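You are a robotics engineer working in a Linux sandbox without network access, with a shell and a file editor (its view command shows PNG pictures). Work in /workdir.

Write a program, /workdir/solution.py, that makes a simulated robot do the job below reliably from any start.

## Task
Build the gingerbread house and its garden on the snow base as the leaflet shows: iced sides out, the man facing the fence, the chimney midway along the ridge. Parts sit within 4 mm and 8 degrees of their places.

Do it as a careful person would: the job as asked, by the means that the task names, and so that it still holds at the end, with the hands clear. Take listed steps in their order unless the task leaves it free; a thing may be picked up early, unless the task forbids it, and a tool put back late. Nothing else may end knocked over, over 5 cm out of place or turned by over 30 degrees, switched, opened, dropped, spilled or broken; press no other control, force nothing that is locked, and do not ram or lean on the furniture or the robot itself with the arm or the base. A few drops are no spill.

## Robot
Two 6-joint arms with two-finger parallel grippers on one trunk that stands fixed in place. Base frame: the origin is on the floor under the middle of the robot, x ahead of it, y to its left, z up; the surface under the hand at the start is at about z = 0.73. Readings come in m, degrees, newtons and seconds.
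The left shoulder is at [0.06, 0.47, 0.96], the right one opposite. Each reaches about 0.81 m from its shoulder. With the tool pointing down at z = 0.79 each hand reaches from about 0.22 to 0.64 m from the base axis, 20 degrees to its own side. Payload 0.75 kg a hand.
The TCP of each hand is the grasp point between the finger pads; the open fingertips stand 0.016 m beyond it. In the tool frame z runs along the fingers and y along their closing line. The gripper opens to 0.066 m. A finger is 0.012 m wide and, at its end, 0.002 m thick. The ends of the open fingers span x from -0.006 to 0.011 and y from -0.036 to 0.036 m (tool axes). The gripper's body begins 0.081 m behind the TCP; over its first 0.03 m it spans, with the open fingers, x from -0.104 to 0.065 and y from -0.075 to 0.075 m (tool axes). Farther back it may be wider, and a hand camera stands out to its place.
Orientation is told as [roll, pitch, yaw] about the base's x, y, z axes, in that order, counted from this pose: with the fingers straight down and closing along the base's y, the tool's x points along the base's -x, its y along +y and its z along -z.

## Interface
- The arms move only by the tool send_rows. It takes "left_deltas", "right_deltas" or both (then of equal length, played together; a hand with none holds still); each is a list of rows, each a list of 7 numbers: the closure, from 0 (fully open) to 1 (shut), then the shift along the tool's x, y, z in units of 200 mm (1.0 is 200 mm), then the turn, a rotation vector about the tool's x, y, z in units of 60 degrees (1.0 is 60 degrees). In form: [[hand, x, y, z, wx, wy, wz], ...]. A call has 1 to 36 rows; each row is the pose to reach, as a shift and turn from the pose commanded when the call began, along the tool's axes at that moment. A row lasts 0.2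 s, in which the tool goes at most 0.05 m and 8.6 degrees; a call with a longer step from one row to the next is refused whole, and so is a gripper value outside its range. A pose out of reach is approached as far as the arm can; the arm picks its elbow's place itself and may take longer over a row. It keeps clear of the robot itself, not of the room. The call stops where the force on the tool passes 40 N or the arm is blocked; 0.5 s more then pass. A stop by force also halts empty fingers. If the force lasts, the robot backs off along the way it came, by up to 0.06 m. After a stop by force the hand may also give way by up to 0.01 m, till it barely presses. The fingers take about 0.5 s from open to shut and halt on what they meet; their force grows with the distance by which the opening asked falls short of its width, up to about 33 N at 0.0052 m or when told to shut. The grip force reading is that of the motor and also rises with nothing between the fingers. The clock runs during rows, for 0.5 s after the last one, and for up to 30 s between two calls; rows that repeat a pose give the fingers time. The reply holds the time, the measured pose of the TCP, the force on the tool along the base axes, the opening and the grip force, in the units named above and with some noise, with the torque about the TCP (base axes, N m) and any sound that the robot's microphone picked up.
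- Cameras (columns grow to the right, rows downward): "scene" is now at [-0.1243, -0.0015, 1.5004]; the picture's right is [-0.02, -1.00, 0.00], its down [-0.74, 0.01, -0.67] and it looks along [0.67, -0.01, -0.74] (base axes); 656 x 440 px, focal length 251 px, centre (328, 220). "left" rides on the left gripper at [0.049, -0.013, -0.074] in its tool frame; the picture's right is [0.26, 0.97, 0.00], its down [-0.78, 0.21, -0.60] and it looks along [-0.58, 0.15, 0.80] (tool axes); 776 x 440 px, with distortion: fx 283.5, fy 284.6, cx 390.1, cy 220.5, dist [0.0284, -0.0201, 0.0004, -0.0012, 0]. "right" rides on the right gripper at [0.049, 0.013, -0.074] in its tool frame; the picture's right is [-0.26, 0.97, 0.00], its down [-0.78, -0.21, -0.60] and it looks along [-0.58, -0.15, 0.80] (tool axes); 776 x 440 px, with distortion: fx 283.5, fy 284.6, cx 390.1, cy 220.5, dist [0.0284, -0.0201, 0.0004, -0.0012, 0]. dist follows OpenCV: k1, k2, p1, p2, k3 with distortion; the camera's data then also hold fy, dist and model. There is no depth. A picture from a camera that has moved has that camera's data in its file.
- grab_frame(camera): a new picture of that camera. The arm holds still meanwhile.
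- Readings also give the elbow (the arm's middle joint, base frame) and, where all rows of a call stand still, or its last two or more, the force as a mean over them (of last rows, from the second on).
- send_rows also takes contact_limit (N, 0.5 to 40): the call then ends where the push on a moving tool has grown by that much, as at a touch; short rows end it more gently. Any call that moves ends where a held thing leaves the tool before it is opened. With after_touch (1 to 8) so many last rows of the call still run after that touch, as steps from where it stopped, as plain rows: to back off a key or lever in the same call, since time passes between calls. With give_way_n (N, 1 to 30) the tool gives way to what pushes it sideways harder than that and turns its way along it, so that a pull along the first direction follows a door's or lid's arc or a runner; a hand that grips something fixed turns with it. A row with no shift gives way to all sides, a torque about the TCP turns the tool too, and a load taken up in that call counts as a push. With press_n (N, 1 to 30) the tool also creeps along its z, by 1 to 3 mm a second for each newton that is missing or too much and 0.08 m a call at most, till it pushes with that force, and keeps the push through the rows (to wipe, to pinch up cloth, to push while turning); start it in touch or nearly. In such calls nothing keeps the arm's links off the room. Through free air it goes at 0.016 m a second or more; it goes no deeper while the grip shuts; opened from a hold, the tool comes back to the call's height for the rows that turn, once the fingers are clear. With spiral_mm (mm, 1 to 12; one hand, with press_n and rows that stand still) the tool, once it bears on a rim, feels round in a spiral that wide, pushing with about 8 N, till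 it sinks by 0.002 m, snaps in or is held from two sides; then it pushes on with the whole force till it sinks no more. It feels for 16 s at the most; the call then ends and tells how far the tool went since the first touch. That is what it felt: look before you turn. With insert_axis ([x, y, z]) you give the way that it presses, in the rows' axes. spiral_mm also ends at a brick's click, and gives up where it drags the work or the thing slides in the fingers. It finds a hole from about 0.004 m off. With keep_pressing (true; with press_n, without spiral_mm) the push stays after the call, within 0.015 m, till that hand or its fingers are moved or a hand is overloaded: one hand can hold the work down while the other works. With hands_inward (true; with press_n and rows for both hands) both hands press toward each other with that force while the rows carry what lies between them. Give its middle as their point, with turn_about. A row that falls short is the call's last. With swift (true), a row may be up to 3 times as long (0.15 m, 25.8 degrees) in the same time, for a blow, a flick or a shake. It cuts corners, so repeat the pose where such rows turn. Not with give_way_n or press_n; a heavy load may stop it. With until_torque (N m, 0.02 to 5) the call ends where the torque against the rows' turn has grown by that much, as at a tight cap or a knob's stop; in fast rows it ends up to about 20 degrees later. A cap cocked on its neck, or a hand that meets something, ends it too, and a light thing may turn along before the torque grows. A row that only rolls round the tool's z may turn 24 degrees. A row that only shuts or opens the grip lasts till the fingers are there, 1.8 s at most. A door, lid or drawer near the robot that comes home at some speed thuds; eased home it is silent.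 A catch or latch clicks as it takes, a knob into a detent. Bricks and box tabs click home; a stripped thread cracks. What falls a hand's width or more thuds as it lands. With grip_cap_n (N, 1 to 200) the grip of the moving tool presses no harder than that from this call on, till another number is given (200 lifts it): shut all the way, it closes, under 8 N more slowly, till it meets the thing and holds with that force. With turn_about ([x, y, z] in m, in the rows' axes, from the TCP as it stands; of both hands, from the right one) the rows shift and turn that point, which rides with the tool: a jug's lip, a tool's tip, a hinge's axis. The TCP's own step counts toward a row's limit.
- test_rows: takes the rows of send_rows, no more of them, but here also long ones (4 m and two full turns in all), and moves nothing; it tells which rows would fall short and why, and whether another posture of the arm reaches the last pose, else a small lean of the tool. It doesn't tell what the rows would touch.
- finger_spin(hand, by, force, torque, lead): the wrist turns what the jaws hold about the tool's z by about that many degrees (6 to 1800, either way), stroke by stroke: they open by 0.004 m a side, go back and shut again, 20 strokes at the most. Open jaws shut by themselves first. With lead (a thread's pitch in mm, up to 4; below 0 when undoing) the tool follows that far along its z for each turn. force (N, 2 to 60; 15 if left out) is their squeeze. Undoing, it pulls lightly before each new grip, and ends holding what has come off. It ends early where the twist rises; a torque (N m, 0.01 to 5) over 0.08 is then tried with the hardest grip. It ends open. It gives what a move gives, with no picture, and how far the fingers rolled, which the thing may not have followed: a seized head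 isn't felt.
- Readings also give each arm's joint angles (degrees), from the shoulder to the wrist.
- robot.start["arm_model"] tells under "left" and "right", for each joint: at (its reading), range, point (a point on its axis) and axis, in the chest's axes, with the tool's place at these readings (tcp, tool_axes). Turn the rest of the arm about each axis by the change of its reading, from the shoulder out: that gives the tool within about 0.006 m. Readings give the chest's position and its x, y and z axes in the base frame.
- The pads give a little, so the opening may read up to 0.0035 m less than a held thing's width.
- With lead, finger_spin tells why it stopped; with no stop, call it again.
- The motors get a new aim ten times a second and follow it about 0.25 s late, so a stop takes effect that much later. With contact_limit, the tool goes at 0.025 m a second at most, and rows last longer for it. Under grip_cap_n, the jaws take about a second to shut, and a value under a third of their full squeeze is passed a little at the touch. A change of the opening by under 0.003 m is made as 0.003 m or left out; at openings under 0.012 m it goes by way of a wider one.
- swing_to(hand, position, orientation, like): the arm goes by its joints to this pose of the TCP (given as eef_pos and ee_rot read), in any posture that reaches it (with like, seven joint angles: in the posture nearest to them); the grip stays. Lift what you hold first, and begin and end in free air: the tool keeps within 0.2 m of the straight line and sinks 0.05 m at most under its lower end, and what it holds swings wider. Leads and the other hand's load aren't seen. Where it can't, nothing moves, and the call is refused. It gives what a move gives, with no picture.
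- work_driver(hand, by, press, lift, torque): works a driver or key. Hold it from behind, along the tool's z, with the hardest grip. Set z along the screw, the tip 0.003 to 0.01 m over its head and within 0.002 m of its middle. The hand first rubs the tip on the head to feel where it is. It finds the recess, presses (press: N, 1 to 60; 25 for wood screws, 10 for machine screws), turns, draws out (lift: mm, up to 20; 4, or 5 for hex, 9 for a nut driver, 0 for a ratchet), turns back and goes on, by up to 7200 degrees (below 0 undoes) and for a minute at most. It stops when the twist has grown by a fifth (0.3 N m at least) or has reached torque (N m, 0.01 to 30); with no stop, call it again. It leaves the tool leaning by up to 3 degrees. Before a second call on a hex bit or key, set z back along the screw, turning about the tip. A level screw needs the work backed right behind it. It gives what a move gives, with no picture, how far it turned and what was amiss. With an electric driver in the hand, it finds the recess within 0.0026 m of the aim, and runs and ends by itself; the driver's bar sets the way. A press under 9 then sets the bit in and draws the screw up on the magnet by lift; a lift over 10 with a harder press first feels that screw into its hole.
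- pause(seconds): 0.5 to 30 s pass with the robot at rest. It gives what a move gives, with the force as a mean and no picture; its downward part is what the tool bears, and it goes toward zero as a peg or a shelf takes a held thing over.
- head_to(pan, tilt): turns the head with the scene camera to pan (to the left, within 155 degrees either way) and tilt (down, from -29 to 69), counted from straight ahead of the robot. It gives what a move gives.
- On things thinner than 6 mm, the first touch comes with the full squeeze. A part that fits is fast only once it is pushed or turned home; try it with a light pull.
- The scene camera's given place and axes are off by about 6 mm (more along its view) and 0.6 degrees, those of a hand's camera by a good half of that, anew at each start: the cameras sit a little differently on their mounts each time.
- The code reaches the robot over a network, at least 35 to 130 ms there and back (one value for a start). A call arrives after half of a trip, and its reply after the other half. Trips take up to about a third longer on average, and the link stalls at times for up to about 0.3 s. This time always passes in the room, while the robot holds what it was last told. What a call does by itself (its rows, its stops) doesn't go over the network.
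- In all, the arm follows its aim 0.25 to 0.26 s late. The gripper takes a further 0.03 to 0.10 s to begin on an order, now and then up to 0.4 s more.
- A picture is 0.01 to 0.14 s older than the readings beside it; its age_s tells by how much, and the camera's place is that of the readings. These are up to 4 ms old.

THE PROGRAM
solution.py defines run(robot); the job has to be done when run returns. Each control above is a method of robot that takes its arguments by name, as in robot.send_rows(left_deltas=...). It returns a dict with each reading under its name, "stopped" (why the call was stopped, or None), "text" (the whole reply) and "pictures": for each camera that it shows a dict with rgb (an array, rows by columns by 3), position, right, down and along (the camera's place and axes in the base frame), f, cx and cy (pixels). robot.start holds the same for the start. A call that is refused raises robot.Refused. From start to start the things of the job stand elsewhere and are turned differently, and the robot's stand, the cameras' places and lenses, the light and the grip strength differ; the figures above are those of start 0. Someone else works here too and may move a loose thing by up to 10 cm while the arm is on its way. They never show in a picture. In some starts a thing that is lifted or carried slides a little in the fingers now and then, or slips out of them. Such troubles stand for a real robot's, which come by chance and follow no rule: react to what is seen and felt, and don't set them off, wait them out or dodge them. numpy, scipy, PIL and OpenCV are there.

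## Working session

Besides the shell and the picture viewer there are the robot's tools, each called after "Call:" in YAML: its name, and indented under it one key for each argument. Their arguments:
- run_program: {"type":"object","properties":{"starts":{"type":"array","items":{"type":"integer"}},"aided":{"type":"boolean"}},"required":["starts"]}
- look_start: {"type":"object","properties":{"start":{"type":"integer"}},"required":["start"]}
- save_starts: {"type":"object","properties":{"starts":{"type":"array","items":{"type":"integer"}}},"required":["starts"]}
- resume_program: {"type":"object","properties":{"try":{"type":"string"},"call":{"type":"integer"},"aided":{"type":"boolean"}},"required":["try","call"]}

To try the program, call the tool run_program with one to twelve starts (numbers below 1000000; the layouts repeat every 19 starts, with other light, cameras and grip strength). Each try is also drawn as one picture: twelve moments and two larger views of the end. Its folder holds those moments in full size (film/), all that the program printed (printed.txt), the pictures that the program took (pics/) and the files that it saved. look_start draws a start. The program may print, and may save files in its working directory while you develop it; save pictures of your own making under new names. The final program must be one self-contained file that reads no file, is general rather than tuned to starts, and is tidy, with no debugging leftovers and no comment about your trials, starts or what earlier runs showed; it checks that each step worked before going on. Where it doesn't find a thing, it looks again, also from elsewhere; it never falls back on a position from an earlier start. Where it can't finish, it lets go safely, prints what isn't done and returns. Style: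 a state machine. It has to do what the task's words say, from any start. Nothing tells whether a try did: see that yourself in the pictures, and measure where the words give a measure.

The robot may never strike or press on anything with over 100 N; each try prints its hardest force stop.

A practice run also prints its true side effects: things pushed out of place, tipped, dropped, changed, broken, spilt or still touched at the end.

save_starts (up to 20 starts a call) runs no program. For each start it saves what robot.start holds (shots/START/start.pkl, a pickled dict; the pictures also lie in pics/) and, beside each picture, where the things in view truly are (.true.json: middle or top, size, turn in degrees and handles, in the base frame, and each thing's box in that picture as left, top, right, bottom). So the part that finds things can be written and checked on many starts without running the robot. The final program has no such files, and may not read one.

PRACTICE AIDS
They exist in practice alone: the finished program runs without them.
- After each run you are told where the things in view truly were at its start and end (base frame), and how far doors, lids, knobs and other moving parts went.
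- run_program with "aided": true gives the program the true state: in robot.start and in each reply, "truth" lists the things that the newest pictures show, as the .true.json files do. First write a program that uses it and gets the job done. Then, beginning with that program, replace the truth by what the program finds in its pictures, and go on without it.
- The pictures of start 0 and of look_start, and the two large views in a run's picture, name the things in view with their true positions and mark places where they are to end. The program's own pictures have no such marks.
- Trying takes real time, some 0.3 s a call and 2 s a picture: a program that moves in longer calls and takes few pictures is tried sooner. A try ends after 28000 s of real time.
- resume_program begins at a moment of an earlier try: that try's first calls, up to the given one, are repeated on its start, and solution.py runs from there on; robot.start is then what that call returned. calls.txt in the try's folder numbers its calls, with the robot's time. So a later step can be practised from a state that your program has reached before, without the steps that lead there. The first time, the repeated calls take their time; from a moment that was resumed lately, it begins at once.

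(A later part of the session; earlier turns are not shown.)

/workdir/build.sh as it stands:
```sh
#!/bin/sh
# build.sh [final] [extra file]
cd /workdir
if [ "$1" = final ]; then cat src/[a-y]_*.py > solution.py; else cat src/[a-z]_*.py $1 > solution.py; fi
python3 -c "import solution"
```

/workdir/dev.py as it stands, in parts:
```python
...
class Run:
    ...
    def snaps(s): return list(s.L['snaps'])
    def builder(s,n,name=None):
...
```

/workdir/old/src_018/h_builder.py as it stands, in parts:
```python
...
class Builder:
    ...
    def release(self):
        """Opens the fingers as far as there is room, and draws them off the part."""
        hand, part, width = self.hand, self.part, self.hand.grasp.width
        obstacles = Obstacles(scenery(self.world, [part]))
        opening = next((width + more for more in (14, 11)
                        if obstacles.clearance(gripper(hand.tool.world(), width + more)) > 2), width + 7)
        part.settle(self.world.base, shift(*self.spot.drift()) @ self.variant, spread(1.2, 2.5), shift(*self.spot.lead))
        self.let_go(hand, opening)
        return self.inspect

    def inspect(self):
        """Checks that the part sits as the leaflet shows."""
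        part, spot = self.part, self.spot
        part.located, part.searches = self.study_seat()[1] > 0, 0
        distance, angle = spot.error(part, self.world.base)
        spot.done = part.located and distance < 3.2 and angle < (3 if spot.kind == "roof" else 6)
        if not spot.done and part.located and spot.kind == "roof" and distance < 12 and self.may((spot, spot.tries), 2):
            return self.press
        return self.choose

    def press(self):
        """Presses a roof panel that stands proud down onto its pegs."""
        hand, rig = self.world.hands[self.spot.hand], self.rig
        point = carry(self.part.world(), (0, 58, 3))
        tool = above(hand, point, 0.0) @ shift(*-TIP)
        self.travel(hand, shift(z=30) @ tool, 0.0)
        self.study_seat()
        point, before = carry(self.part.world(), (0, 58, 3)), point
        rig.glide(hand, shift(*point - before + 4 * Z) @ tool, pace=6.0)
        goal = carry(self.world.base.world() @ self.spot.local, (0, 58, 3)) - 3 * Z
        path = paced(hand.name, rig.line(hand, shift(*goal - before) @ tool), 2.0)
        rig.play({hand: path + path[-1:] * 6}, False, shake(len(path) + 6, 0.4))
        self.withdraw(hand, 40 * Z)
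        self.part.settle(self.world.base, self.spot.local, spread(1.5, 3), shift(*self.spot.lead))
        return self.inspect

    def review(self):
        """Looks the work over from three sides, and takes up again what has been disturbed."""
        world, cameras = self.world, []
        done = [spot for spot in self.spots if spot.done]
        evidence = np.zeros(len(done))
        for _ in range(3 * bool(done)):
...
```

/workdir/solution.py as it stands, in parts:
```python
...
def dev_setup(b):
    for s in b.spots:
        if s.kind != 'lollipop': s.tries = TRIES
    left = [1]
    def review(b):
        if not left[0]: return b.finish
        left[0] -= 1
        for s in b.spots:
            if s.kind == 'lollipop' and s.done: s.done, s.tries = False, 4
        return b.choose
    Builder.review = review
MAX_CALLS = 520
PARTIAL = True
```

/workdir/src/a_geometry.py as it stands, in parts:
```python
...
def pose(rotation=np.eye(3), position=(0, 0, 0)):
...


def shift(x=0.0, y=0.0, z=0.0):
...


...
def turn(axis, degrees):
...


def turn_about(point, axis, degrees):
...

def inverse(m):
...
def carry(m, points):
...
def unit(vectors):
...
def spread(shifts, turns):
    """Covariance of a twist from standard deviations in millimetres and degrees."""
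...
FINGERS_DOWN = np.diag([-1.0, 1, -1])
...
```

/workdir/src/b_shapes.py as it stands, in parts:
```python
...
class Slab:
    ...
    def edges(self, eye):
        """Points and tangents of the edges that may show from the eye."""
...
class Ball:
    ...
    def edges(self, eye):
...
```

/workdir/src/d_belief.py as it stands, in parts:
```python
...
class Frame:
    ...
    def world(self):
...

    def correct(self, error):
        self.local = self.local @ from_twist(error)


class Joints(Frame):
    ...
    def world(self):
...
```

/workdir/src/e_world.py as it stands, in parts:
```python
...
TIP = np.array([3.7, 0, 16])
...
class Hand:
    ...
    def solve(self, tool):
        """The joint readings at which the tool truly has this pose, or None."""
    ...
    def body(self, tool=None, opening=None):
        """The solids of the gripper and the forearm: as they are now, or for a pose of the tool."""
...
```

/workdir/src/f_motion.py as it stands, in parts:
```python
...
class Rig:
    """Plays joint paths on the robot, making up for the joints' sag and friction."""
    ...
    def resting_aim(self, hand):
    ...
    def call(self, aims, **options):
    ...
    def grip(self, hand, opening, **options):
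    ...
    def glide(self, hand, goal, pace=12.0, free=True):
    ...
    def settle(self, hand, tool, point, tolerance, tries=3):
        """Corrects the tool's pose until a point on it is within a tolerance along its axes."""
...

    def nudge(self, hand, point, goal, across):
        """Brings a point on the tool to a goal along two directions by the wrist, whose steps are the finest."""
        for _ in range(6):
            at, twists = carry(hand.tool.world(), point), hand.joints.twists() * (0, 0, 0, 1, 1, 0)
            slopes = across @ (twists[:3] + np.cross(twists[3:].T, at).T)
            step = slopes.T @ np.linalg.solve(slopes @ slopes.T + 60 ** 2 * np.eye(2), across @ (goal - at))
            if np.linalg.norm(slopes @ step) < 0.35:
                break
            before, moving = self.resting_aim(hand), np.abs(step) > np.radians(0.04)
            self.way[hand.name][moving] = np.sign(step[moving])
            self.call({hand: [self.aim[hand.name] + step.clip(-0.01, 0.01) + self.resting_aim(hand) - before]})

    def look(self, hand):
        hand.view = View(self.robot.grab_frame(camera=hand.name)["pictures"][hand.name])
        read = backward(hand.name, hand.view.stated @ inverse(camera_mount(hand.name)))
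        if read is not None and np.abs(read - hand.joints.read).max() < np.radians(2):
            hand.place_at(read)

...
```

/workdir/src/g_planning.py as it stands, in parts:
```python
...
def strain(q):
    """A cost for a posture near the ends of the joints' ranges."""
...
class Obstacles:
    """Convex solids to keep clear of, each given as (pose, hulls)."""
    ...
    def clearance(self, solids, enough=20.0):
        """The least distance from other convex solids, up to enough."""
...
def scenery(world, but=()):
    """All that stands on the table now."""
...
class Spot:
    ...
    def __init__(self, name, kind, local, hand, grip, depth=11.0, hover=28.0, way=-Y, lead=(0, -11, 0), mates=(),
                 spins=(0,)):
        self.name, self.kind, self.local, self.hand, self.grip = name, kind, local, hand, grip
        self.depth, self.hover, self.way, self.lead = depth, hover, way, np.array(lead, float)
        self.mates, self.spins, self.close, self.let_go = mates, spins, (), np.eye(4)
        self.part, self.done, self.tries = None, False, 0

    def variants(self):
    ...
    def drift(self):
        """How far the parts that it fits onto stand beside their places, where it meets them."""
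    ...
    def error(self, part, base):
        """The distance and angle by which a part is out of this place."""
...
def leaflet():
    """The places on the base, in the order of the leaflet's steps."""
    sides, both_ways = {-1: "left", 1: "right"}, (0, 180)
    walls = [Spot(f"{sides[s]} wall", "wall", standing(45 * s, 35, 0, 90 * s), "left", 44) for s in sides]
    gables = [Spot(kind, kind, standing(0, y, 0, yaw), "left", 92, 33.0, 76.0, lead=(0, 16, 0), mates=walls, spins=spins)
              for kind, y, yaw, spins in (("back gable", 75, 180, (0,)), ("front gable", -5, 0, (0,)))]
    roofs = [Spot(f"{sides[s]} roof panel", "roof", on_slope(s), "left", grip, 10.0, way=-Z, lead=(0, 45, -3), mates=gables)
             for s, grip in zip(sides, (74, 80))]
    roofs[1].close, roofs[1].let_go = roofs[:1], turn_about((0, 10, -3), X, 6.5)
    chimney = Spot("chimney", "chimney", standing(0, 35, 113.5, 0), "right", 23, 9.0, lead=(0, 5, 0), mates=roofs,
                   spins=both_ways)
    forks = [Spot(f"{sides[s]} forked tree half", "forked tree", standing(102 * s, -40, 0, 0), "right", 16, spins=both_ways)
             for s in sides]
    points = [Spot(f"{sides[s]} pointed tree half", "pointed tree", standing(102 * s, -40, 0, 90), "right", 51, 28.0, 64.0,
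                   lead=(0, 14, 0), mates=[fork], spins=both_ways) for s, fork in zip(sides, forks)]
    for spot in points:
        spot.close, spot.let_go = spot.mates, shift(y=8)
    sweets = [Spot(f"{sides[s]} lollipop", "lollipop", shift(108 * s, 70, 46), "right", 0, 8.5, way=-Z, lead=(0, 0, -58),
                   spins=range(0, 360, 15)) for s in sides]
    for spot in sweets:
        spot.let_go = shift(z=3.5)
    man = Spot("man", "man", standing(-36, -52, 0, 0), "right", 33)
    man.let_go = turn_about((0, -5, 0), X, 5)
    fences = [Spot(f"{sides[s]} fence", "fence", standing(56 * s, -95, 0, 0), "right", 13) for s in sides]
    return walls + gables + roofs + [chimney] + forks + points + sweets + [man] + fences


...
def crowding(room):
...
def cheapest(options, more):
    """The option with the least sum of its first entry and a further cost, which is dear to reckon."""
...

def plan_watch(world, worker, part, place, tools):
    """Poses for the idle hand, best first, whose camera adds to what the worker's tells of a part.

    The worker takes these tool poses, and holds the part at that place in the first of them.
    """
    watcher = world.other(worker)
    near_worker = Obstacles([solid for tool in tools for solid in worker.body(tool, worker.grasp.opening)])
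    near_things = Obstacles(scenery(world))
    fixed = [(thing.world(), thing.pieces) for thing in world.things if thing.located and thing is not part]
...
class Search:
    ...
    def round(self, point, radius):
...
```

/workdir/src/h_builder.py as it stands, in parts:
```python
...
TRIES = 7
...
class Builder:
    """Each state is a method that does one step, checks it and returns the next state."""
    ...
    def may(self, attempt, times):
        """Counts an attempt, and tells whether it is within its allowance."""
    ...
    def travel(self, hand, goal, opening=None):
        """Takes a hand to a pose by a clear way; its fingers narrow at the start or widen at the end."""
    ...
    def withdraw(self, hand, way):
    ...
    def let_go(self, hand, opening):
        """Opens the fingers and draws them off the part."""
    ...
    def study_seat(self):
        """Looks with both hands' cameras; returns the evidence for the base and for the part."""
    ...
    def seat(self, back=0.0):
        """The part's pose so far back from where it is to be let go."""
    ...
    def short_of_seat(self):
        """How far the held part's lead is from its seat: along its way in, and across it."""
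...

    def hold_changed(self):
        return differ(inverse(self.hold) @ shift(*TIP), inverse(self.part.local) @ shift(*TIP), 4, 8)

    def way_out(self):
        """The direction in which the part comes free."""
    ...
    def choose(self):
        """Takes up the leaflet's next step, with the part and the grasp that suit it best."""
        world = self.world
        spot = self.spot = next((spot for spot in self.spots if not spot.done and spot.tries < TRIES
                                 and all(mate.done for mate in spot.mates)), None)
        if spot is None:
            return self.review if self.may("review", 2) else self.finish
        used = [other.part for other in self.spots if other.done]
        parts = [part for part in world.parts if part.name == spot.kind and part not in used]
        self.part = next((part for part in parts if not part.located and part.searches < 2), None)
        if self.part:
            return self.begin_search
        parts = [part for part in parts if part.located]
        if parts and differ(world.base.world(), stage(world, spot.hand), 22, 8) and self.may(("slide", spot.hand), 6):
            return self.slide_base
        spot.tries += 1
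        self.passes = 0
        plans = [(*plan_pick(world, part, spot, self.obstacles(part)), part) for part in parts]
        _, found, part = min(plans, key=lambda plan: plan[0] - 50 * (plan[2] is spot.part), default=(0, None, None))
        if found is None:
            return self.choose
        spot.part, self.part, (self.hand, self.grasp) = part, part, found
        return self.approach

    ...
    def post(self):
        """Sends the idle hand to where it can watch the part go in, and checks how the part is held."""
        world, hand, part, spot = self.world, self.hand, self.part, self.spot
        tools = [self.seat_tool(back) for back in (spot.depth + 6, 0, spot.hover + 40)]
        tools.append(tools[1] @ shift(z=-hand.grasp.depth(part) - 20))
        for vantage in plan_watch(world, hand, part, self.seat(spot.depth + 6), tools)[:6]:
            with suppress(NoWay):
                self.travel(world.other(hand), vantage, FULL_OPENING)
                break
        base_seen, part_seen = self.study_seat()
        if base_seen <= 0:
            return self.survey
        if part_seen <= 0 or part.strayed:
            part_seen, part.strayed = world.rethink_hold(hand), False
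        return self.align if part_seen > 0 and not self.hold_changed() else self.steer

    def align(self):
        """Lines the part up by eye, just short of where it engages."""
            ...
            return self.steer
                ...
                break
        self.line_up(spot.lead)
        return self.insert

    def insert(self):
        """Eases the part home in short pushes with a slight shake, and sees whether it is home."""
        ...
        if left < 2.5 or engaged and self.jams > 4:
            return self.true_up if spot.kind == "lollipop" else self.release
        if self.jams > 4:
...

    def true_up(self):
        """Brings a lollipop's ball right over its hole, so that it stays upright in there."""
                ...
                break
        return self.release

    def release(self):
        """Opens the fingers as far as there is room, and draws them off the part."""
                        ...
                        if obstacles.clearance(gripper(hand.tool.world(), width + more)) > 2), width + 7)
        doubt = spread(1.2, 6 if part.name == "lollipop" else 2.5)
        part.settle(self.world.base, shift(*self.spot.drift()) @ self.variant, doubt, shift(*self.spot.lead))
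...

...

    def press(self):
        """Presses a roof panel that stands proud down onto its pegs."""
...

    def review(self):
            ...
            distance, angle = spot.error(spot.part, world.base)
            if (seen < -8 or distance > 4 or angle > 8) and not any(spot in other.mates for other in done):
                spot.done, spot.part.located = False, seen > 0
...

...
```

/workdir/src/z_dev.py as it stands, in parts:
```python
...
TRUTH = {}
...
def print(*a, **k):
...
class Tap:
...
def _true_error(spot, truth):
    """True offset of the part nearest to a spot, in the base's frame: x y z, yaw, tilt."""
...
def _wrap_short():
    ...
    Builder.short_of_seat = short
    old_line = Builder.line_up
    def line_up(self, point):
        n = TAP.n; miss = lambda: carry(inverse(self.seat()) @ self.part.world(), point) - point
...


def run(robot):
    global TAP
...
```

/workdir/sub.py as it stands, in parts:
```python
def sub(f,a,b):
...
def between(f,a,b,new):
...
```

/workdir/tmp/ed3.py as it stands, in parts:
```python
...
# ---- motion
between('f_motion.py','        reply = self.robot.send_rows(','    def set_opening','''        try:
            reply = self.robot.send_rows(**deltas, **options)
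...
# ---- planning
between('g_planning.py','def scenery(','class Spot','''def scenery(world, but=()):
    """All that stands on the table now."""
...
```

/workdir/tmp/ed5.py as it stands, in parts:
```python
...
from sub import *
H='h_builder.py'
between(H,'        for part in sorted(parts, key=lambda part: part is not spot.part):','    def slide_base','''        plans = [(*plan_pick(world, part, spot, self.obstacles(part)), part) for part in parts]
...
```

```bash
cd /workdir; cat sub.py; sed -n '/^def cheapest/,/^def taking/p' src/g_planning.py; cat > /tmp/e.py <<'EOF'
from sub import *
between('f_motion.py', '    def nudge(', '    def look(', '''    def step(self, hand, step, rows=1):
        """Turns some joints a little; the others' aims go to the middle of their friction, so that they stay put."""
        before = self.resting_aim(hand)
        self.way[hand.name] = np.sign(step) * (np.abs(step) > np.radians(0.02))
        start = self.aim[hand.name] + self.resting_aim(hand) - before
        self.call({hand: list(np.linspace(start, start + step, rows + 1)[1:])})

    def nudge(self, hand, point, goal, way):
        """Brings a point on the tool onto a line through a goal by the wrist, whose steps are the finest."""
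        across = np.linalg.svd(way[None])[2][1:]
        for _ in range(8):
            at = carry(hand.tool.world(), point)
            slopes = across @ hand.joints.slopes(at) * (0, 0, 0, 1, 1, 0)
            step = slopes.T @ np.linalg.solve(slopes @ slopes.T + 60 ** 2 * np.eye(2), across @ (goal - at))
            if np.linalg.norm(slopes @ step) < 0.35:
                break
            self.step(hand, step.clip(-0.01, 0.01))

    def dip(self, hand, point, goal, beyond):
        """Lowers a point on the tool through a goal by the shoulder alone, so that it keeps to a true arc."""
        arc = hand.joints.slopes(goal)[:, 1]
        self.nudge(hand, point, goal, arc)
        for _ in range(3):
            left = (goal - carry(hand.tool.world(), point)) @ unit(arc)
            if left < -0.5 * beyond:
                break
            self.step(hand, np.eye(6)[1] * min(left + beyond, 4) / np.linalg.norm(arc), 4)

''')
sub('d_belief.py', '''    def correct(self, error):
        self.offset''', '''    def slopes(self, point):
        """How fast each joint moves a point that rides on the arm's end."""
        twists = self.twists()
        return twists[:3] + np.cross(twists[3:].T, point).T

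    def correct(self, error):
        self.offset''')
sub('g_planning.py', '''        self.mates, self.spins, self.close, self.let_go = mates, spins, (), np.eye(4)
''', '''        self.mates, self.spins, self.close, self.let_go = mates, spins, (), np.eye(4)
        self.slant = 3.5 if kind in ("roof", "lollipop") else 6.0
''')
sub('g_planning.py', '"right", 0, 8.5, way=-Z', '"right", 0, 9.5, way=-Z')
sub('g_planning.py', 'spot.let_go = shift(z=3.5)', 'spot.let_go = shift(z=2.5)')
sub('g_planning.py', '''def plan_watch(''', '''# A lollipop's ball nests between the near or the far edges of two fingers that stand a little apart.
FORK_OPENING, NESTS = 16.0, {0: np.array([17.5, 0, 10]), 180: np.array([-11.5, 0, 10])}


def plan_fork(world, part, spot):
    """A hand, and its poses on the base as it comes down behind a leaning lollipop and bears it up."""
    base, obstacles, options = world.base.world(), Obstacles(scenery(world, [part])), []
    lean = carry(inverse(base @ spot.local), part.world()[:3, 3])
    frame, angles = spot.local @ turn(Z, np.degrees(np.arctan2(lean[1], lean[0]))), range(-40, 41, 10)
    for hand, flip, tilt, sway in product(world.hands.values(), NESTS, angles, angles):
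        tool = turn(X, sway) @ turn(Y, tilt) @ turn(Z, flip) @ pose(FINGERS_DOWN) @ shift(*-NESTS[flip])
        tools = [frame @ shift(14) @ tool @ shift(z=-25), frame @ shift(14) @ tool, frame @ shift(5) @ tool]
        cost = (tilt / 25) ** 2 + (sway / 25) ** 2 + flip / 180
        options.append((cost + sum(strain(hand.solve(base @ tool)) for tool in tools) / 2, hand, tools, frame))

    def crowded(hand, tools, _):
        return crowding(min(obstacles.clearance(hand.body(base @ tool, 2 * FORK_OPENING), 9) for tool in tools))

    return cheapest(options, crowded)[1]


def plan_watch(''')
between('h_builder.py', '    def line_up(', '    def hold_changed(', '''    def study_lean(self):
        """Looks at a lollipop whose stick is in its hole; returns the evidence for it."""
        self.part.settle(self.world.base, self.spot.local, spread((0.8, 0.8, 0.4), 6), shift(*self.spot.lead))
        return self.study_seat()[1]

''')
sub('h_builder.py', '''        self.line_up(spot.lead)
        return self.insert
''', '''        lead, mouth = carry(self.part.local, spot.lead), carry(self.seat(spot.depth), spot.lead)
        if spot.kind != "lollipop":
            rig.nudge(hand, lead, mouth, self.seat()[:3, :3] @ spot.way)
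            return self.insert
        rig.dip(hand, lead, mouth, 3.5)
        left, aside = self.short_of_seat()
        if left < spot.depth - 1.5 and aside < 2.5:
            return self.insert
        return self.align if self.may(("dip", spot, spot.tries), 12) else self.insert
''')
sub('h_builder.py', '''        self.study_seat()
        self.jams += 1
''', '''        if self.study_seat()[1] < -3:
            self.withdraw(hand, self.way_out() * (spot.depth + 6))
            return self.steer
        self.jams += 1
''')
sub('h_builder.py', 'return self.true_up if spot.kind == "lollipop" else self.release', 'return self.release')
between('h_builder.py', '    def true_up(', '    def release(', '')
between('h_builder.py', '        doubt = spread(1.2, 6 if', '    def press(', '''        part.settle(self.world.base, shift(*self.spot.drift()) @ self.variant, spread(1.2, 2.5), shift(*self.spot.lead))
        self.let_go(hand, opening)
        return self.inspect

    def inspect(self):
        """Checks that the part sits as the leaflet shows."""
        part, spot = self.part, self.spot
        part.located, part.searches = (self.study_lean() if spot.kind == "lollipop" else self.study_seat()[1]) > 0, 0
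        distance, angle = spot.error(part, self.world.base)
        spot.done = part.located and distance < 3.2 and angle < spot.slant
        return self.choose

    def stand_up(self):
        """Eases a lollipop that leans in its hole upright, with its ball nested between the fingers' edges."""
        base, rig = self.world.base, self.rig
        found = plan_fork(self.world, self.part, self.spot)
        if found is None:
            return self.choose
        self.hand, (over, behind, touching), upright = hand, *_ = found
        self.travel(hand, base.world() @ over, FORK_OPENING)
        if self.study_lean() <= 0 or carry(inverse(upright), self.part.local[:3, 3])[0] < 3:
            return self.inspect
        rig.glide(hand, base.world() @ behind, pace=5.0)
        rig.settle(hand, base.world() @ behind, TIP, (2, 1.2, 2.5))
        rig.glide(hand, base.world() @ touching, pace=1.5)
        for _ in range(4):
            if self.study_lean() <= 0 or carry(inverse(upright), self.part.local[:3, 3])[0] < 0.3:
                break
            ball = carry(inverse(hand.tool.world()), self.part.world()[:3, 3]) * (1, 0, 1)
            rig.nudge(hand, ball, carry(base.world() @ upright, -0.5 * X), hand.tool.world()[:3, 2])
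        rig.grip(hand, 2 * FORK_OPENING)
        self.withdraw(hand, -hand.tool.world()[:3, 2] * 30)
        return self.inspect

''')
sub('h_builder.py', '''        spot.tries += 1
''', '''        if spot.part in parts and spot.error(spot.part, world.base)[0] < 12:
            self.part = spot.part
            if spot.kind == "roof" and self.may((spot, spot.tries), 2):
                return self.press
            if spot.kind == "lollipop" and self.may((spot, spot.tries), 6):
                return self.stand_up
        spot.tries += 1
''')
sub('h_builder.py', 'distance > 4 or angle > 8)', 'distance > 4 or angle > spot.slant + 1.5)')
between('z_dev.py', '    old_line = Builder.line_up', 'def run(', '''    old_nudge = Rig.nudge
    def nudge(self, hand, point, goal, way):
        n = TAP.n
        def miss():
            d = carry(hand.tool.world(), point) - goal; u = unit(way); return np.r_[d - u * (d @ u), -d @ u]
        a = miss(); old_nudge(self, hand, point, goal, way); print('      nudge #%d' % TAP.n, TAP.n - n, a, miss())
    Rig.nudge = nudge
    old_lean = Builder.study_lean
    def study_lean(self):
        e = old_lean(self); L = inverse(self.spot.local) @ self.part.local
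        print('      lean #%d' % TAP.n, L[:3, 3], carry(L, self.spot.lead)[:2], 'inT', carry(inverse(self.hand.tool.world()), self.part.world()[:3, 3]), 'true', _true_error(self.spot, TRUTH.get('now', []))); return e
    Builder.study_lean = study_lean


''')
EOF
cp /tmp/e.py tmp/e.py; python3 tmp/e.py 2>&1 || PYTHONPATH=/workdir python3 tmp/e.py; grep -n "def shift" -A3 src/a_geometry.py
```

```text
def sub(f,a,b):
    f='/workdir/src/'+f; s=open(f).read(); assert s.count(a)==1,(f,a,s.count(a)); open(f,'w').write(s.replace(a,b))
def between(f,a,b,new):
    f='/workdir/src/'+f; s=open(f).read(); i=s.index(a); j=s.index(b,i) if b else len(s); open(f,'w').write(s[:i]+new+s[j:])
def cheapest(options, more):
    """The option with the least sum of its first entry and a further cost, which is dear to reckon."""
    best = (np.inf, None)
    for option in sorted(options, key=lambda option: option[0]):
        if option[0] >= best[0]:
            break
        best = min(best, (option[0] + more(*option[1:]), option[1:]), key=lambda entry: entry[0])
    return best


def taking(hand, part, grasp):
28:def shift(x=0.0, y=0.0, z=0.0):
29-    return pose(position=(x, y, z))
30-
31-
```

```bash
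cd /workdir; cat > tmp/e.py <<'EOF'
from sub import *
sub('h_builder.py', '''        self.hand, (over, behind, touching), upright = hand, *_ = found
''', '''        hand, (over, behind, touching), upright = found
        self.hand = hand
''')
sub('h_builder.py', 'spot.tries), 12) else self.insert', 'spot.tries), 8) else self.steer')
EOF
PYTHONPATH=/workdir python3 tmp/e.py; grep -c "def stand_up" src/h_builder.py; sed -i 's/left = \[1\]/left = [3]/; s/= False, 4/= False, 0; b.attempts.clear(); b.attempts[(s, 0)] = 99/; s/MAX_CALLS = 520/MAX_CALLS = 420/' exp/x_lol.py; cat > exp/x_lol.py <<'EOF'
def dev_setup(b):
    for s in b.spots:
        if s.kind != 'lollipop': s.tries = TRIES
    left = [4]
    def review(b):
        if not left[0]: return b.finish
        left[0] -= 1
        b.attempts.clear()
        for s in b.spots:
            if s.kind == 'lollipop' and s.done: s.done, s.tries = False, 0; b.attempts[(s, 0)] = 99
        return b.choose
    Builder.review = review
MAX_CALLS = 420
PARTIAL = True
EOF
cat > tmp/t.py <<'EOF'
import sys; sys.path.insert(0,'/workdir')
from dev import *
r=Run('018_start2'); print([k for k in r.snaps()][-22:])
b=r.builder(10000,'choose'); w=b.world
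for s in b.spots:
    if s.kind!='lollipop': continue
    for d in range(0,360,45):
        s.part.local=s.local@turn(Z,d)@turn_about((0,0,-58),Y,9)
        t=time.time(); f=plan_fork(w,s.part,s)
        if f is None: print(s.name,d,None); continue
        h,tools,_=f; T=w.base.world()@tools[2]
        print(s.name,d,h.name,'tilt %.0f'%np.degrees(np.arccos(-T[2,2])),'side %.1f'%(tools[2][:3,0]@_[:3,0]),'room %.1f'%Obstacles(scenery(w,[s.part])).clearance(h.body(T,32)),np.degrees(h.solve(T)).round(),'%.1fs'%(time.time()-t))
EOF
python3 tmp/t.py
```

```text
1
[(557, 'inspect'), (559, 'choose'), (570, 'steer'), (572, 'post'), (605, 'inspect'), (607, 'choose'), (617, 'steer'), (619, 'post'), (642, 'inspect'), (644, 'choose'), (655, 'steer'), (657, 'post'), (683, 'inspect'), (685, 'choose'), (695, 'steer'), (697, 'post'), (711, 'inspect'), (713, 'choose'), (722, 'steer'), (724, 'post'), (739, 'inspect'), (741, 'choose')]
left lollipop 0 left tilt 20 side -0.9 room 12.0 [-47.  31.  98.   6.  32.  -3.] 0.1s
left lollipop 45 left tilt 31 side -0.9 room 7.3 [-52.  28. 106.  48.  26. -91.] 0.2s
left lollipop 90 left tilt 0 side -1.0 room 11.2 [-44.  38.  83.   5.  60. -89.] 0.0s
left lollipop 135 left tilt 0 side -1.0 room 19.3 [ -44.   35.   89.    5.   57. -135.] 0.0s
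left lollipop 180 left tilt 10 side 1.0 room 12.9 [-42.  35.  88.  -7.  58.   8.] 0.1s
left lollipop 225 left tilt 0 side -1.0 room 18.2 [-49.  35.  88.   5.  57. 130.] 0.0s
left lollipop 270 left tilt 0 side -1.0 room 11.2 [-49.  38.  83.   5.  60.  85.] 0.0s
left lollipop 315 left tilt 31 side -1.0 room 6.5 [-56.  29. 105.  50.  26.  -2.] 0.2s
right lollipop 0 right tilt 30 side -1.0 room 6.8 [38. 59. 46.  6. 46. 82.] 0.0s
right lollipop 45 right tilt 36 side -0.9 room 6.8 [42. 58. 50. -9. 39. 55.] 0.0s
right lollipop 90 right tilt 41 side -0.8 room 12.9 [ 37.  57.  54.  27.  34. -20.] 0.0s
right lollipop 135 right tilt 41 side -0.8 room 5.4 [ 34.  62.  43.  39.  51. -77.] 0.1s
right lollipop 180 right tilt 48 side -0.9 room 8.3 [  32.   61.   50.   55.   53. -142.] 0.2s
right lollipop 225 right tilt 40 side 1.0 room 4.6 [32. 64. 42. 41. 60. 17.] 0.2s
right lollipop 270 right tilt 36 side -0.9 room 9.3 [ 34.  57.  54.  35.  48. 157.] 0.0s
right lollipop 315 right tilt 28 side -0.9 room 14.7 [ 38.  57.  50.   8.  47. 123.] 0.0s
```

```bash
cd /workdir; ./build.sh exp/x_lol.py
```

```text
(no output)
```

Call:
run_program:
  starts: [2,18]
  aided: true

```text
start 2: the program ran to its end; ended at 571 s after 422 calls; force stops 0; side effects: none; picture: runs/022_start2/film.png
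truly, at the start (base frame, m): snow base middle [0.449, -0.002, 0.746], turned -117.0 degrees; gingerbread side wall middle [0.357, 0.335, 0.776], turned -90.0 degrees; gingerbread side wall middle [0.409, 0.335, 0.776], turned -90.0 degrees; gingerbread front gable middle [0.617, 0.335, 0.797], turned -90.0 degrees; gingerbread back gable middle [0.565, 0.335, 0.797], turned -90.0 degrees; gingerbread roof panel middle [0.461, 0.335, 0.784], turned -90.0 degrees; gingerbread roof panel middle [0.513, 0.335, 0.784], turned -90.0 degrees; gingerbread chimney middle [0.567, -0.325, 0.773], turned -90.0 degrees; forked tree half middle [0.432, -0.235, 0.771], turned -90.0 degrees; pointed tree half middle [0.497, -0.235, 0.774], turned -90.0 degrees; forked tree half middle [0.432, -0.325, 0.771], turned -90.0 degrees; pointed tree half middle [0.497, -0.325, 0.774], turned -90.0 degrees; gingerbread fence middle [0.367, -0.231, 0.76], turned -90.0 degrees; gingerbread fence middle [0.367, -0.329, 0.76], turned -90.0 degrees; gingerbread man middle [0.562, -0.223, 0.771], turned -90.0 degrees; red lollipop middle [0.629, -0.315, 0.772], turned -90.0 degrees
truly, at the end (base frame, m): snow base middle [0.423, 0.002, 0.746], turned -38.0 degrees; gingerbread side wall middle [0.357, 0.335, 0.776], turned -90.0 degrees; gingerbread side wall middle [0.409, 0.335, 0.776], turned -90.0 degrees; gingerbread front gable middle [0.617, 0.335, 0.797], turned -90.0 degrees; gingerbread back gable middle [0.565, 0.335, 0.797], turned -90.0 degrees; gingerbread roof panel middle [0.461, 0.335, 0.784], turned -90.0 degrees; gingerbread roof panel middle [0.513, 0.335, 0.784], turned -90.0 degrees; gingerbread chimney middle [0.567, -0.325, 0.773], turned -90.0 degrees; forked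 tree half middle [0.432, -0.235, 0.771], turned -90.0 degrees; pointed tree half middle [0.497, -0.235, 0.774], turned -90.0 degrees; forked tree half middle [0.432, -0.325, 0.771], turned -90.0 degrees; pointed tree half middle [0.497, -0.325, 0.774], turned -90.0 degrees; gingerbread fence middle [0.367, -0.231, 0.76], turned -90.0 degrees; gingerbread fence middle [0.367, -0.329, 0.76], turned -90.0 degrees; gingerbread man middle [0.562, -0.223, 0.771], turned -90.0 degrees; red lollipop middle [0.381, 0.123, 0.777], turned -96.0 degrees
NOTES 162 left lolli j1 BAD; 188 left lolli j1 BAD; 208 left lolli j1 BAD; 224 left lolli j1 BAD; 246 left lolli j1 BAD; 302 right loll j1 BAD; 324 right loll j1 BAD; 344 right loll j1 BAD; 367 right loll j1 BAD; 382 right loll j1 BAD; 393 right loll j1 BAD; 415 right loll j1 BAD; 421 not done: right lollipop
OFF [] calls 422 t 570.5 real 906 cpu 72

start 18: the program ran to its end; ended at 582 s after 422 calls; force stops 0; side effects: none; picture: runs/022_start18/film.png
truly, at the start (base frame, m): snow base middle [0.451, 0.016, 0.746], turned -172.0 degrees; gingerbread side wall middle [0.357, 0.335, 0.776], turned -90.0 degrees; gingerbread side wall middle [0.409, 0.335, 0.776], turned -90.0 degrees; gingerbread front gable middle [0.617, 0.335, 0.797], turned -90.0 degrees; gingerbread back gable middle [0.565, 0.335, 0.797], turned -90.0 degrees; gingerbread roof panel middle [0.461, 0.335, 0.784], turned -90.0 degrees; gingerbread roof panel middle [0.513, 0.335, 0.784], turned -90.0 degrees; gingerbread chimney middle [0.567, -0.325, 0.773], turned -90.0 degrees; forked tree half middle [0.432, -0.235, 0.771], turned -90.0 degrees; pointed tree half middle [0.497, -0.235, 0.774], turned -90.0 degrees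; forked tree half middle [0.432, -0.325, 0.771], turned -90.0 degrees; pointed tree half middle [0.497, -0.325, 0.774], turned -90.0 degrees; gingerbread fence middle [0.367, -0.231, 0.76], turned -90.0 degrees; gingerbread fence middle [0.367, -0.329, 0.76], turned -90.0 degrees; gingerbread man middle [0.562, -0.223, 0.771], turned -90.0 degrees; red lollipop middle [0.629, -0.315, 0.772], turned -90.0 degrees
truly, at the end (base frame, m): snow base middle [0.431, -0.003, 0.746], turned -38.0 degrees; gingerbread side wall middle [0.357, 0.335, 0.776], turned -90.0 degrees; gingerbread side wall middle [0.409, 0.335, 0.776], turned -90.0 degrees; gingerbread front gable middle [0.617, 0.335, 0.797], turned -90.0 degrees; gingerbread back gable middle [0.565, 0.335, 0.797], turned -90.0 degrees; gingerbread roof panel middle [0.461, 0.335, 0.784], turned -90.0 degrees; gingerbread roof panel middle [0.513, 0.335, 0.784], turned -90.0 degrees; gingerbread chimney middle [0.567, -0.325, 0.773], turned -90.0 degrees; forked tree half middle [0.432, -0.235, 0.771], turned -90.0 degrees; pointed tree half middle [0.497, -0.235, 0.774], turned -90.0 degrees; forked tree half middle [0.432, -0.325, 0.771], turned -90.0 degrees; pointed tree half middle [0.497, -0.325, 0.774], turned -90.0 degrees; gingerbread fence middle [0.367, -0.231, 0.76], turned -90.0 degrees; gingerbread fence middle [0.367, -0.329, 0.76], turned -90.0 degrees; gingerbread man middle [0.562, -0.223, 0.771], turned -90.0 degrees; red lollipop middle [0.388, 0.119, 0.777], turned -37.0 degrees
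NOTES 118 left lolli j1 BAD; 140 left lolli j1 BAD; 161 left lolli j1 BAD; 179 left lolli j1 BAD; 232 right loll j1 BAD; 253 right loll j1 BAD; 270 right loll j1 BAD; 289 right loll j1 BAD; 306 right loll j1 BAD; 327 right loll j1 BAD; 349 right loll j1 BAD; 387 right loll j1 BAD; 403 right loll j1 BAD; 421 not done: right lollipop
OFF [] calls 422 t 581.9 real 979 cpu 69
```

```bash
cd /workdir; cat > exp/lol4.sh <<'EOF'
#!/bin/sh
awk '/^ALIGN/{p=1} /^APPROACH/{p=0} p' runs/$1/trace.txt | grep -E "^ALIGN|^STAND_UP|^INSERT|^INSPECT|nudge #|lean #|seat #" | awk '/^[A-Z]/{ if ($1=="INSERT"||$1=="INSPECT") printf " %s",substr($1,1,4); else printf "\n%s %s",substr($1,1,2),$5; next} /nudge/{printf " N%s",$3; sub(/.*\] \[/,"["); printf "%s",$0; next} /lean/{sub(/ *lean #[0-9]* /,""); sub(/\] \[.*inT/,"]T"); sub(/true None/,""); sub(/true \[/,"t["); printf " L%s",$0; next} /seat/{ if (S) {gsub(/[][]/," "); printf " s(%s %s %s)",$3,$4,$5}}' S=$2 | sed 's/  */ /g; s/\[ /[/g' | cut -c1-${3:-330}
EOF
chmod +x exp/lol4.sh; exp/lol4.sh 022_start2 1
```

```text
AL 73 s(-3.3 -0.5 9.8) s(0.3 -1.1 11.6) N8[1.3 -0.1 -0.2 2.8] s(-0.6 -0.3 4.6) INSE s(-0.6 -0.3 4.6) s(1.5 0.5 -0.5) s(1.5 0.5 -1.) INSP L[-0.5 1.9 0.7]T [6.2 0.2 41.9] t[-0.8 1.1 0.6 -0. 2. ]
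AL 113 s(0.7 -0.6 11.) N2[-0.2 -0.2 0.1 1.5] s(0.9 -1.1 5.5) INSE s(0.9 -1.1 5.5) s(0.2 -0.1 -0.7) s(0. 0.2 -1.) INSP L[0.5 0.3 0.7]T [4.1 1.7 43.3] 
AL 146 s(0.1 0.9 12.) N3[-0.1 0.1 0.1 2.7] s(-0.6 0.1 5.2) INSE s(-0.6 0.1 5.2) s(-0.9 0.5 -1.9) s(-0.9 0.6 -2.) INSP L[-5.3 0. 0.2]T [4.4 -2.6 39.6] t[-3.2 -0.8 0.6 -0. 6. ]
ST 162 L[-4.9 -0. 0.3]T [26.8 1.5 35.4] t[-3.2 -0.8 0.6 -0. 6. ] L[-4.9 -0. 0.3]T [18.7 0.5 8.5] t[-3.2 -0.8 0.6 -0. 6. ] N3[-0. -0. -0. 2.2] L[-0.6 -0.2 0.4]T [17.4 0.3 10.2] t[-0.4 -1.1 0.6 -0. 2. ] N8[-0.2 -0.3 -0.1 1.1] L[5.5 -1.4 0.1]T [22.6 1.1 11.3] t[2.4 -1.5 0.6 -0. 6. ] INSP L[5.3 -1.4 0.2]T [21.3 0.7 41.9] t[2.4 -1.5 
ST 188 L[5.2 -1.4 0.2]T [24.1 -1.1 34. ] t[2.4 -1.5 0.6 -0. 6. ] L[5.3 -1.3 0.2]T [17.4 -0.1 9.8] t[2.4 -1.5 0.6 -0. 6. ] N6[0.1 0. -0. 0.9] L[-5.3 -1.6 0. ]T [21.5 -3.3 10.8] t[-2.6 -1.6 0.6 -0. 6. ] INSP L[-5.3 -1.6 0.2]T [21.8 -3.9 41.1] t[-2.6 -1.6 0.6 -0. 6. ]
ST 208 L[-5. -1.7 0.3]T [28.3 -0.2 35.1] t[-2.6 -1.6 0.6 -0. 6. ] L[-5.1 -1.7 0.3]T [18.6 1.1 8.7] t[-2.6 -1.6 0.6 -0. 6. ] N2[0. 0.1 0. 2.2] L[5.7 1.7 0.3]T [24.1 0.3 10.8] t[3.4 0.6 0.6 -0. 6. ] INSP L[5.7 1.7 0.3]T [23.4 -0. 40.9] t[3.4 0.6 0.6 -0. 6. ]
ST 224 L[5.4 1.7 0.2]T [25.1 -1.2 33. ] t[3.4 0.6 0.6 -0. 6. ] L[5.5 1.6 0.3]T [18.3 0.9 11.1] t[3.4 0.6 0.6 -0. 6. ] N8[-0.6 -0.4 0. 1.1] L[-5.8 -6.3 -0. ]T [24.7 -3.8 12. ] t[-2.9 -4.4 0.6 -0. 9. ] INSP L[-5.7 -6.2 -0. ]T [25.7 -5.6 41.5] t[-2.9 -4.4 0.6 -0. 9. ]
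ST 246 L[-5.5 -6. -0.1]T [25.9 1. 36.1] t[-2.9 -4.4 0.6 -0. 9. ] L[-4.3 -2.5 0.1]T [18.4 0.1 8.8] t[-2. -2.4 0.6 -0. 6. ] N5[-0.1 0.2 0. 0.6] L[0.8 0.6 0.1]T [18.9 0.4 9.6] t[0.4 -0.5 0.6 -0. 0. ] INSP L[0.6 0.6 0.5]T [17.2 0.1 39.4] t[0.4 -0.5 0.6 -0. 0. ]
AL 281 s(-1. -1.5 11.2) N8[0.4 1. -0.3 5.6] s(0.4 0.3 6.) INSE s(0.4 0.3 6.) s(0.3 0. -1.5) s(0.4 0.2 -1.6) INSP L[-6.1 5.6 0.4]T [-2.4 5.4 43. ] t[-3.4 4.1 0.6 -0. 9. ]
ST 302 L[-6.1 5.2 0.2]T [23.6 -3.9 36.8] t[-3.4 4.1 0.6 -0. 9. ] L[-2.9 2.6 0.3]T [18.2 0.2 9.8] t[-1.6 1.7 0.6 -0. 5. ] N8[-1.2 0.9 -0.8 3.1] L[5.8 0.1 0.4]T [22.5 -4.9 15.3] t[3.2 0.4 0.6 -0. 7. ] INSP L[5.8 0. 0.2]T [22.6 -3.9 44.5] t[3.2 0.4 0.6 -0. 7. ]
ST 324 L[5.6 0. 0.2]T [21.8 5. 28.6] t[3.2 0.4 0.6 -0. 7. ] L[5.7 0. 0.4]T [18.2 -1. 10.7] t[3.2 0.4 0.6 -0. 7. ] N6[-0.3 0.1 -0.1 0.5] L[-7.4 -7.7 -0.1]T [24.5 -6.7 6.3] t[-3.7 -3.7 0.6 -0. 11. ] INSP L[-7.4 -7.9 0. ]T [24.5 -6.9 36.4] t[-3.7 -3.7 0.6 -0. 11. ]
ST 344 L[-6.4 -7.5 0.1]T [19.4 1.1 37.1] t[-3.7 -3.7 0.6 -0. 11. ] L[-5. -4.9 0.1]T [17.2 -0.2 9.7] t[-2.7 -1.7 0.6 -0. 8. ] N8[0.7 0.2 0.3 4.6] L[0. 7.5 0.2]T [20.9 -4.9 16.8] t[-0.5 5.1 0.6 -0. 9. ] INSP L[0. 7.7 0.2]T [21.2 -5.4 48.1] t[-0.5 5.1 0.6 -0. 9. ]
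ST 367 L[0. 8.1 0.1]T [21.7 0.9 30.4] t[-0.5 5.1 0.6 -0. 9. ] L[-1.3 6.3 0.4]T [17.4 0.2 11.6] t[-1.2 4.5 0.6 -0. 7. ] N2[0.2 -0.2 -0.1 -3.2] L[-1.3 -9.2 0.5]T [23.5 1.8 2.8] t[-0.1 -3.5 0.6 -0. 9. ] INSP L[-1.3 -9. 0.3]T [25.3 1. 31.9] t[-0.1 -3.5 0.6 -0. 9. ]
ST 382 L[-0.9 -8.2 0. ]T [-16. -0. 39.2] t[-0.1 -3.5 0.6 -0. 9. ] L[-5.3 7.2 0.1]T [-23.5 5.1 14.1] t[-3.4 4.1 0.6 -0. 10. ] INSP L[-5.6 6.8 -0. ]T [-20.5 4.2 43.3] t[-3.4 4.1 0.6 -0. 10. ]
ST 393 L[-5.8 6.2 0.3]T [22.1 -2.5 35. ] t[-3.4 4.1 0.6 -0. 10. ] L[-2.1 4.8 0.2]T [18. 0.1 9.9] t[-1.4 3.1 0.6 -0. 6. ] N8[-0.5 0.9 -0.5 1.3] L[5.9 -1.2 0.4]T [22.9 -4. 13.5] t[3.2 0.4 0.6 -0. 7. ] INSP L[5.9 -1.2 0.2]T [21.4 -4.3 43.9] t[3.2 0.4 0.6 -0. 7. ]
```

```bash
cd /workdir; exp/lol4.sh 022_start18 "" 400 | sed 's/T \[[^]]*\]//g; s/ 0.6 -\?0\.//g' | cut -c1-260
```

```text
AL 97 N8[-0.5 0.3 -0. 3.3] INSE INSP L[-0.5 -6.1 0.3] t[0.1 -3.3 7. ]
ST 118 L[-0.6 -5.7 0.1] t[0.1 -3.3 7. ] L[-0. -4.7 -0. ] t[0.9 -2.7 5. ] N8[-1. 0.3 -0. 0.6] L[-1.4 1.5 0.1] t[-0.8 1.1 3. ] INSP L[-5.3 2.4 0.3] t[-2.2 1.2 6. ]
ST 140 L[-5.2 2.3 0.3] t[-2.2 1.2 6. ] L[-5. 2.2 0.3] t[-2.2 1.2 6. ] N6[0.1 -0.3 -0. 2.1] L[5.4 -5.9 0.4] t[3.7 -3. 9. ] INSP L[5.4 -5.8 0.3] t[3.7 -3. 9. ]
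ST 161 L[5.2 -5.7 0. ] t[3.7 -3. 9. ] L[4.3 -3.3 -0. ] t[2.4 -1.5 6. ] N5[-0.1 0.1 -0. 0.9] L[-0.2 0.3 0.1] t[-0.2 0.3 0. ] INSP L[5.2 -1.3 0.1] t[3.2 -0.9 6. ]
ST 179 L[5.1 -1. 0.1] t[3.2 -0.9 6. ] L[5.1 -1.5 0. ] t[3.2 -0.9 6. ] N5[0.1 0.1 0. 0.9] L[-1.8 -0. 0.1] t[-1. -0.3 2. ] INSP L[-1.9 -0. 0.1] t[-1. -0.3 2. ]
AL 215 N4[-0.2 0. 0. 2.9] INSE INSP L[-6.8 -7.6 -0. ] 
ST 232 L[-6.5 -7.8 -0.1] L[-4.3 -3.7 0.4] N8[-1. -0.2 -0.4 5. ] L[0.1 7.3 0.3] INSP L[0. 7.5 0.4] 
ST 253 L[-0.2 7.9 0.5] L[-0.4 4.6 0.7] N4[0.1 0.2 0.2 -1.3] L[0.6 -8. 0.3] INSP L[0.6 -7.7 0.2] 
ST 270 L[0.7 -7.6 0.4] L[-0.2 -4.9 0.6] N6[-0.2 0.1 -0.1 4.3] L[-6.3 7.6 0. ] INSP L[-6.2 7.4 -0. ] 
ST 289 L[-6.5 7.7 -0.2] L[-3.1 6.1 0. ] N3[0.1 0. 0.1 -3.2] L[0.8 -1. 0.1] INSP L[6.9 -2.3 -0.1] 
ST 306 L[6.7 -2.2 0. ] L[4.5 -2.1 0.1] N8[0.6 0.3 0.4 1.7] L[-2.1 7.6 -0.1] INSP L[-1.9 7.7 -0.1] 
ST 327 L[-1.5 7.6 0.3] L[-0.5 5. 0.1] N8[1.1 -0.7 0.8 2.8] L[6.1 -2.1 0.1] INSP L[6.6 -2. 0. ] 
AL 366 N8[-0.6 -1.1 0.4 4.5] INSE INSP L[-6.2 -7.3 0. ] 
ST 387 L[-6.1 -7.3 0. ] L[-2.1 -4. 0.4] N3[-0. 0.3 0.1 4. ] L[0.6 7.1 0.1] INSP L[0.5 7.4 0.1] 
ST 403 L[0.4 7.6 0.3] L[-0.6 5.6 0.5] N7[-0.2 0.1 0. -1.6] L[-5. -6.8 0.3] 
```

```bash
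cd /workdir; cat > tmp/t.py <<'EOF'
import sys; sys.path.insert(0,'/workdir')
from dev import *; from dev import _true_error
sp=[s for s in leaflet() if s.kind=='lollipop']
for name in ('022_start2','022_start18','018_start2','021_start0','021_start17'):
    r=Run(name); last=None; out=[]
    for n,c in enumerate(r.calls):
        tr=c[2].get('truth',[]); e=[_true_error(s,tr) for s in sp]; e=[(k,x) for k,x in enumerate(e) if x is not None and np.linalg.norm(x[:3])<8 and abs(x[2])<1.5]
        if not e: continue
        k,x=e[0]; key=(k,x[4])
        if key!=last: out.append('%s#%d t%.0f %.0f°'%('LR'[k],n+1,c[2]['t'],x[4]))
        last=key; end=c[2]['t']
    print(name,' | '.join(out),'end',end)
print([t for t in tr if 'lolli' in t['name']])
EOF
python3 tmp/t.py
```

```text
Traceback (most recent call last):
  File "/workdir/tmp/t.py", line 11, in <module>
    last=key; end=c[2]['t']
                  ~~~~^^^^^
KeyError: 't'
```

```bash
cd /workdir; sed -i "s/    r=Run(name); last=None; out=\[\]/    r=Run(name); last=None; out=[]; T=0/; s/        tr=c\[2\]/        T=c[2].get('t',T); tr=c[2]/; s/c\[2\]\['t'\]/T/g" tmp/t.py; python3 tmp/t.py | cut -c1-900
```

```text
022_start2 L#93 t170 2° | L#138 t228 4° | L#156 t249 1° | L#159 t250 6° | L#170 t266 5° | L#171 t267 4° | L#172 t268 2° | L#175 t269 1° | L#177 t271 6° | L#197 t296 5° | L#198 t297 6° | L#200 t299 7° | L#201 t300 6° | L#217 t322 4° | L#218 t322 6° | L#234 t346 4° | L#235 t347 9° | L#252 t370 6° | L#255 t371 3° | L#256 t372 2° | L#257 t373 1° | L#258 t374 0° | R#306 t435 9° | R#308 t440 5° | R#312 t442 7° | L#327 t462 0° | R#396 t542 10° | R#399 t547 6° | R#402 t548 4° | R#403 t549 3° | R#405 t551 2° | R#408 t553 7° | L#418 t564 0° end 570.5
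022_start18 L#112 t217 1° | L#115 t219 7° | L#124 t237 5° | L#127 t239 4° | L#128 t239 2° | L#133 t243 0° | L#134 t244 2° | L#136 t244 3° | L#137 t245 6° | L#150 t264 2° | L#151 t265 1° | L#152 t266 0° | L#153 t266 5° | L#154 t267 9° | L#166 t284 6° | L#169 t285 3° | L#170 t286 1° | L#173 t288 0° | L#176 t290 5° | L#177 t292 6° | L#189 t302 3° | L#191 t303 1° | L#192 t304 2° end 581.9
018_start2 L#477 t794 2° | L#553 t912 3° end 1174.2
021_start0 L#125 t258 7° | L#179 t328 2° | L#182 t330 1° | L#185 t332 6° | L#186 t334 9° | L#215 t365 11° | L#294 t458 4° | L#295 t460 11° | L#335 t511 2° | L#336 t512 1° | L#339 t514 7° | L#459 t686 0° end 778.5
021_start17 L#102 t203 3° | L#104 t203 2° | L#108 t206 10° | L#118 t219 9° | L#147 t251 7° | L#159 t267 8° | L#189 t299 6° | L#299 t458 1° | L#302 t460 2° | L#308 t464 3° | L#309 t464 2° | L#312 t467 1° | L#323 t474 3° | L#324 t476 7° | L#357 t518 1° | L#405 t585 0° | L#406 t585 1° | L#407 t587 0° | L#408 t588 1° | L#410 t588 0° | L#411 t588 1° | L#412 t590 0° | L#445 t623 8° | L#455 t634 6° | L#476 t651 0° end 703.3
[{'name': 'red lollipop', 'centre': [0.385, 0.12, 0.777], 'size': [0.023, 0.022, 0.069], 'yaw': -108.0, 'tilt': 0, 'foot_top_z': [0.743, 0.812]}]
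```

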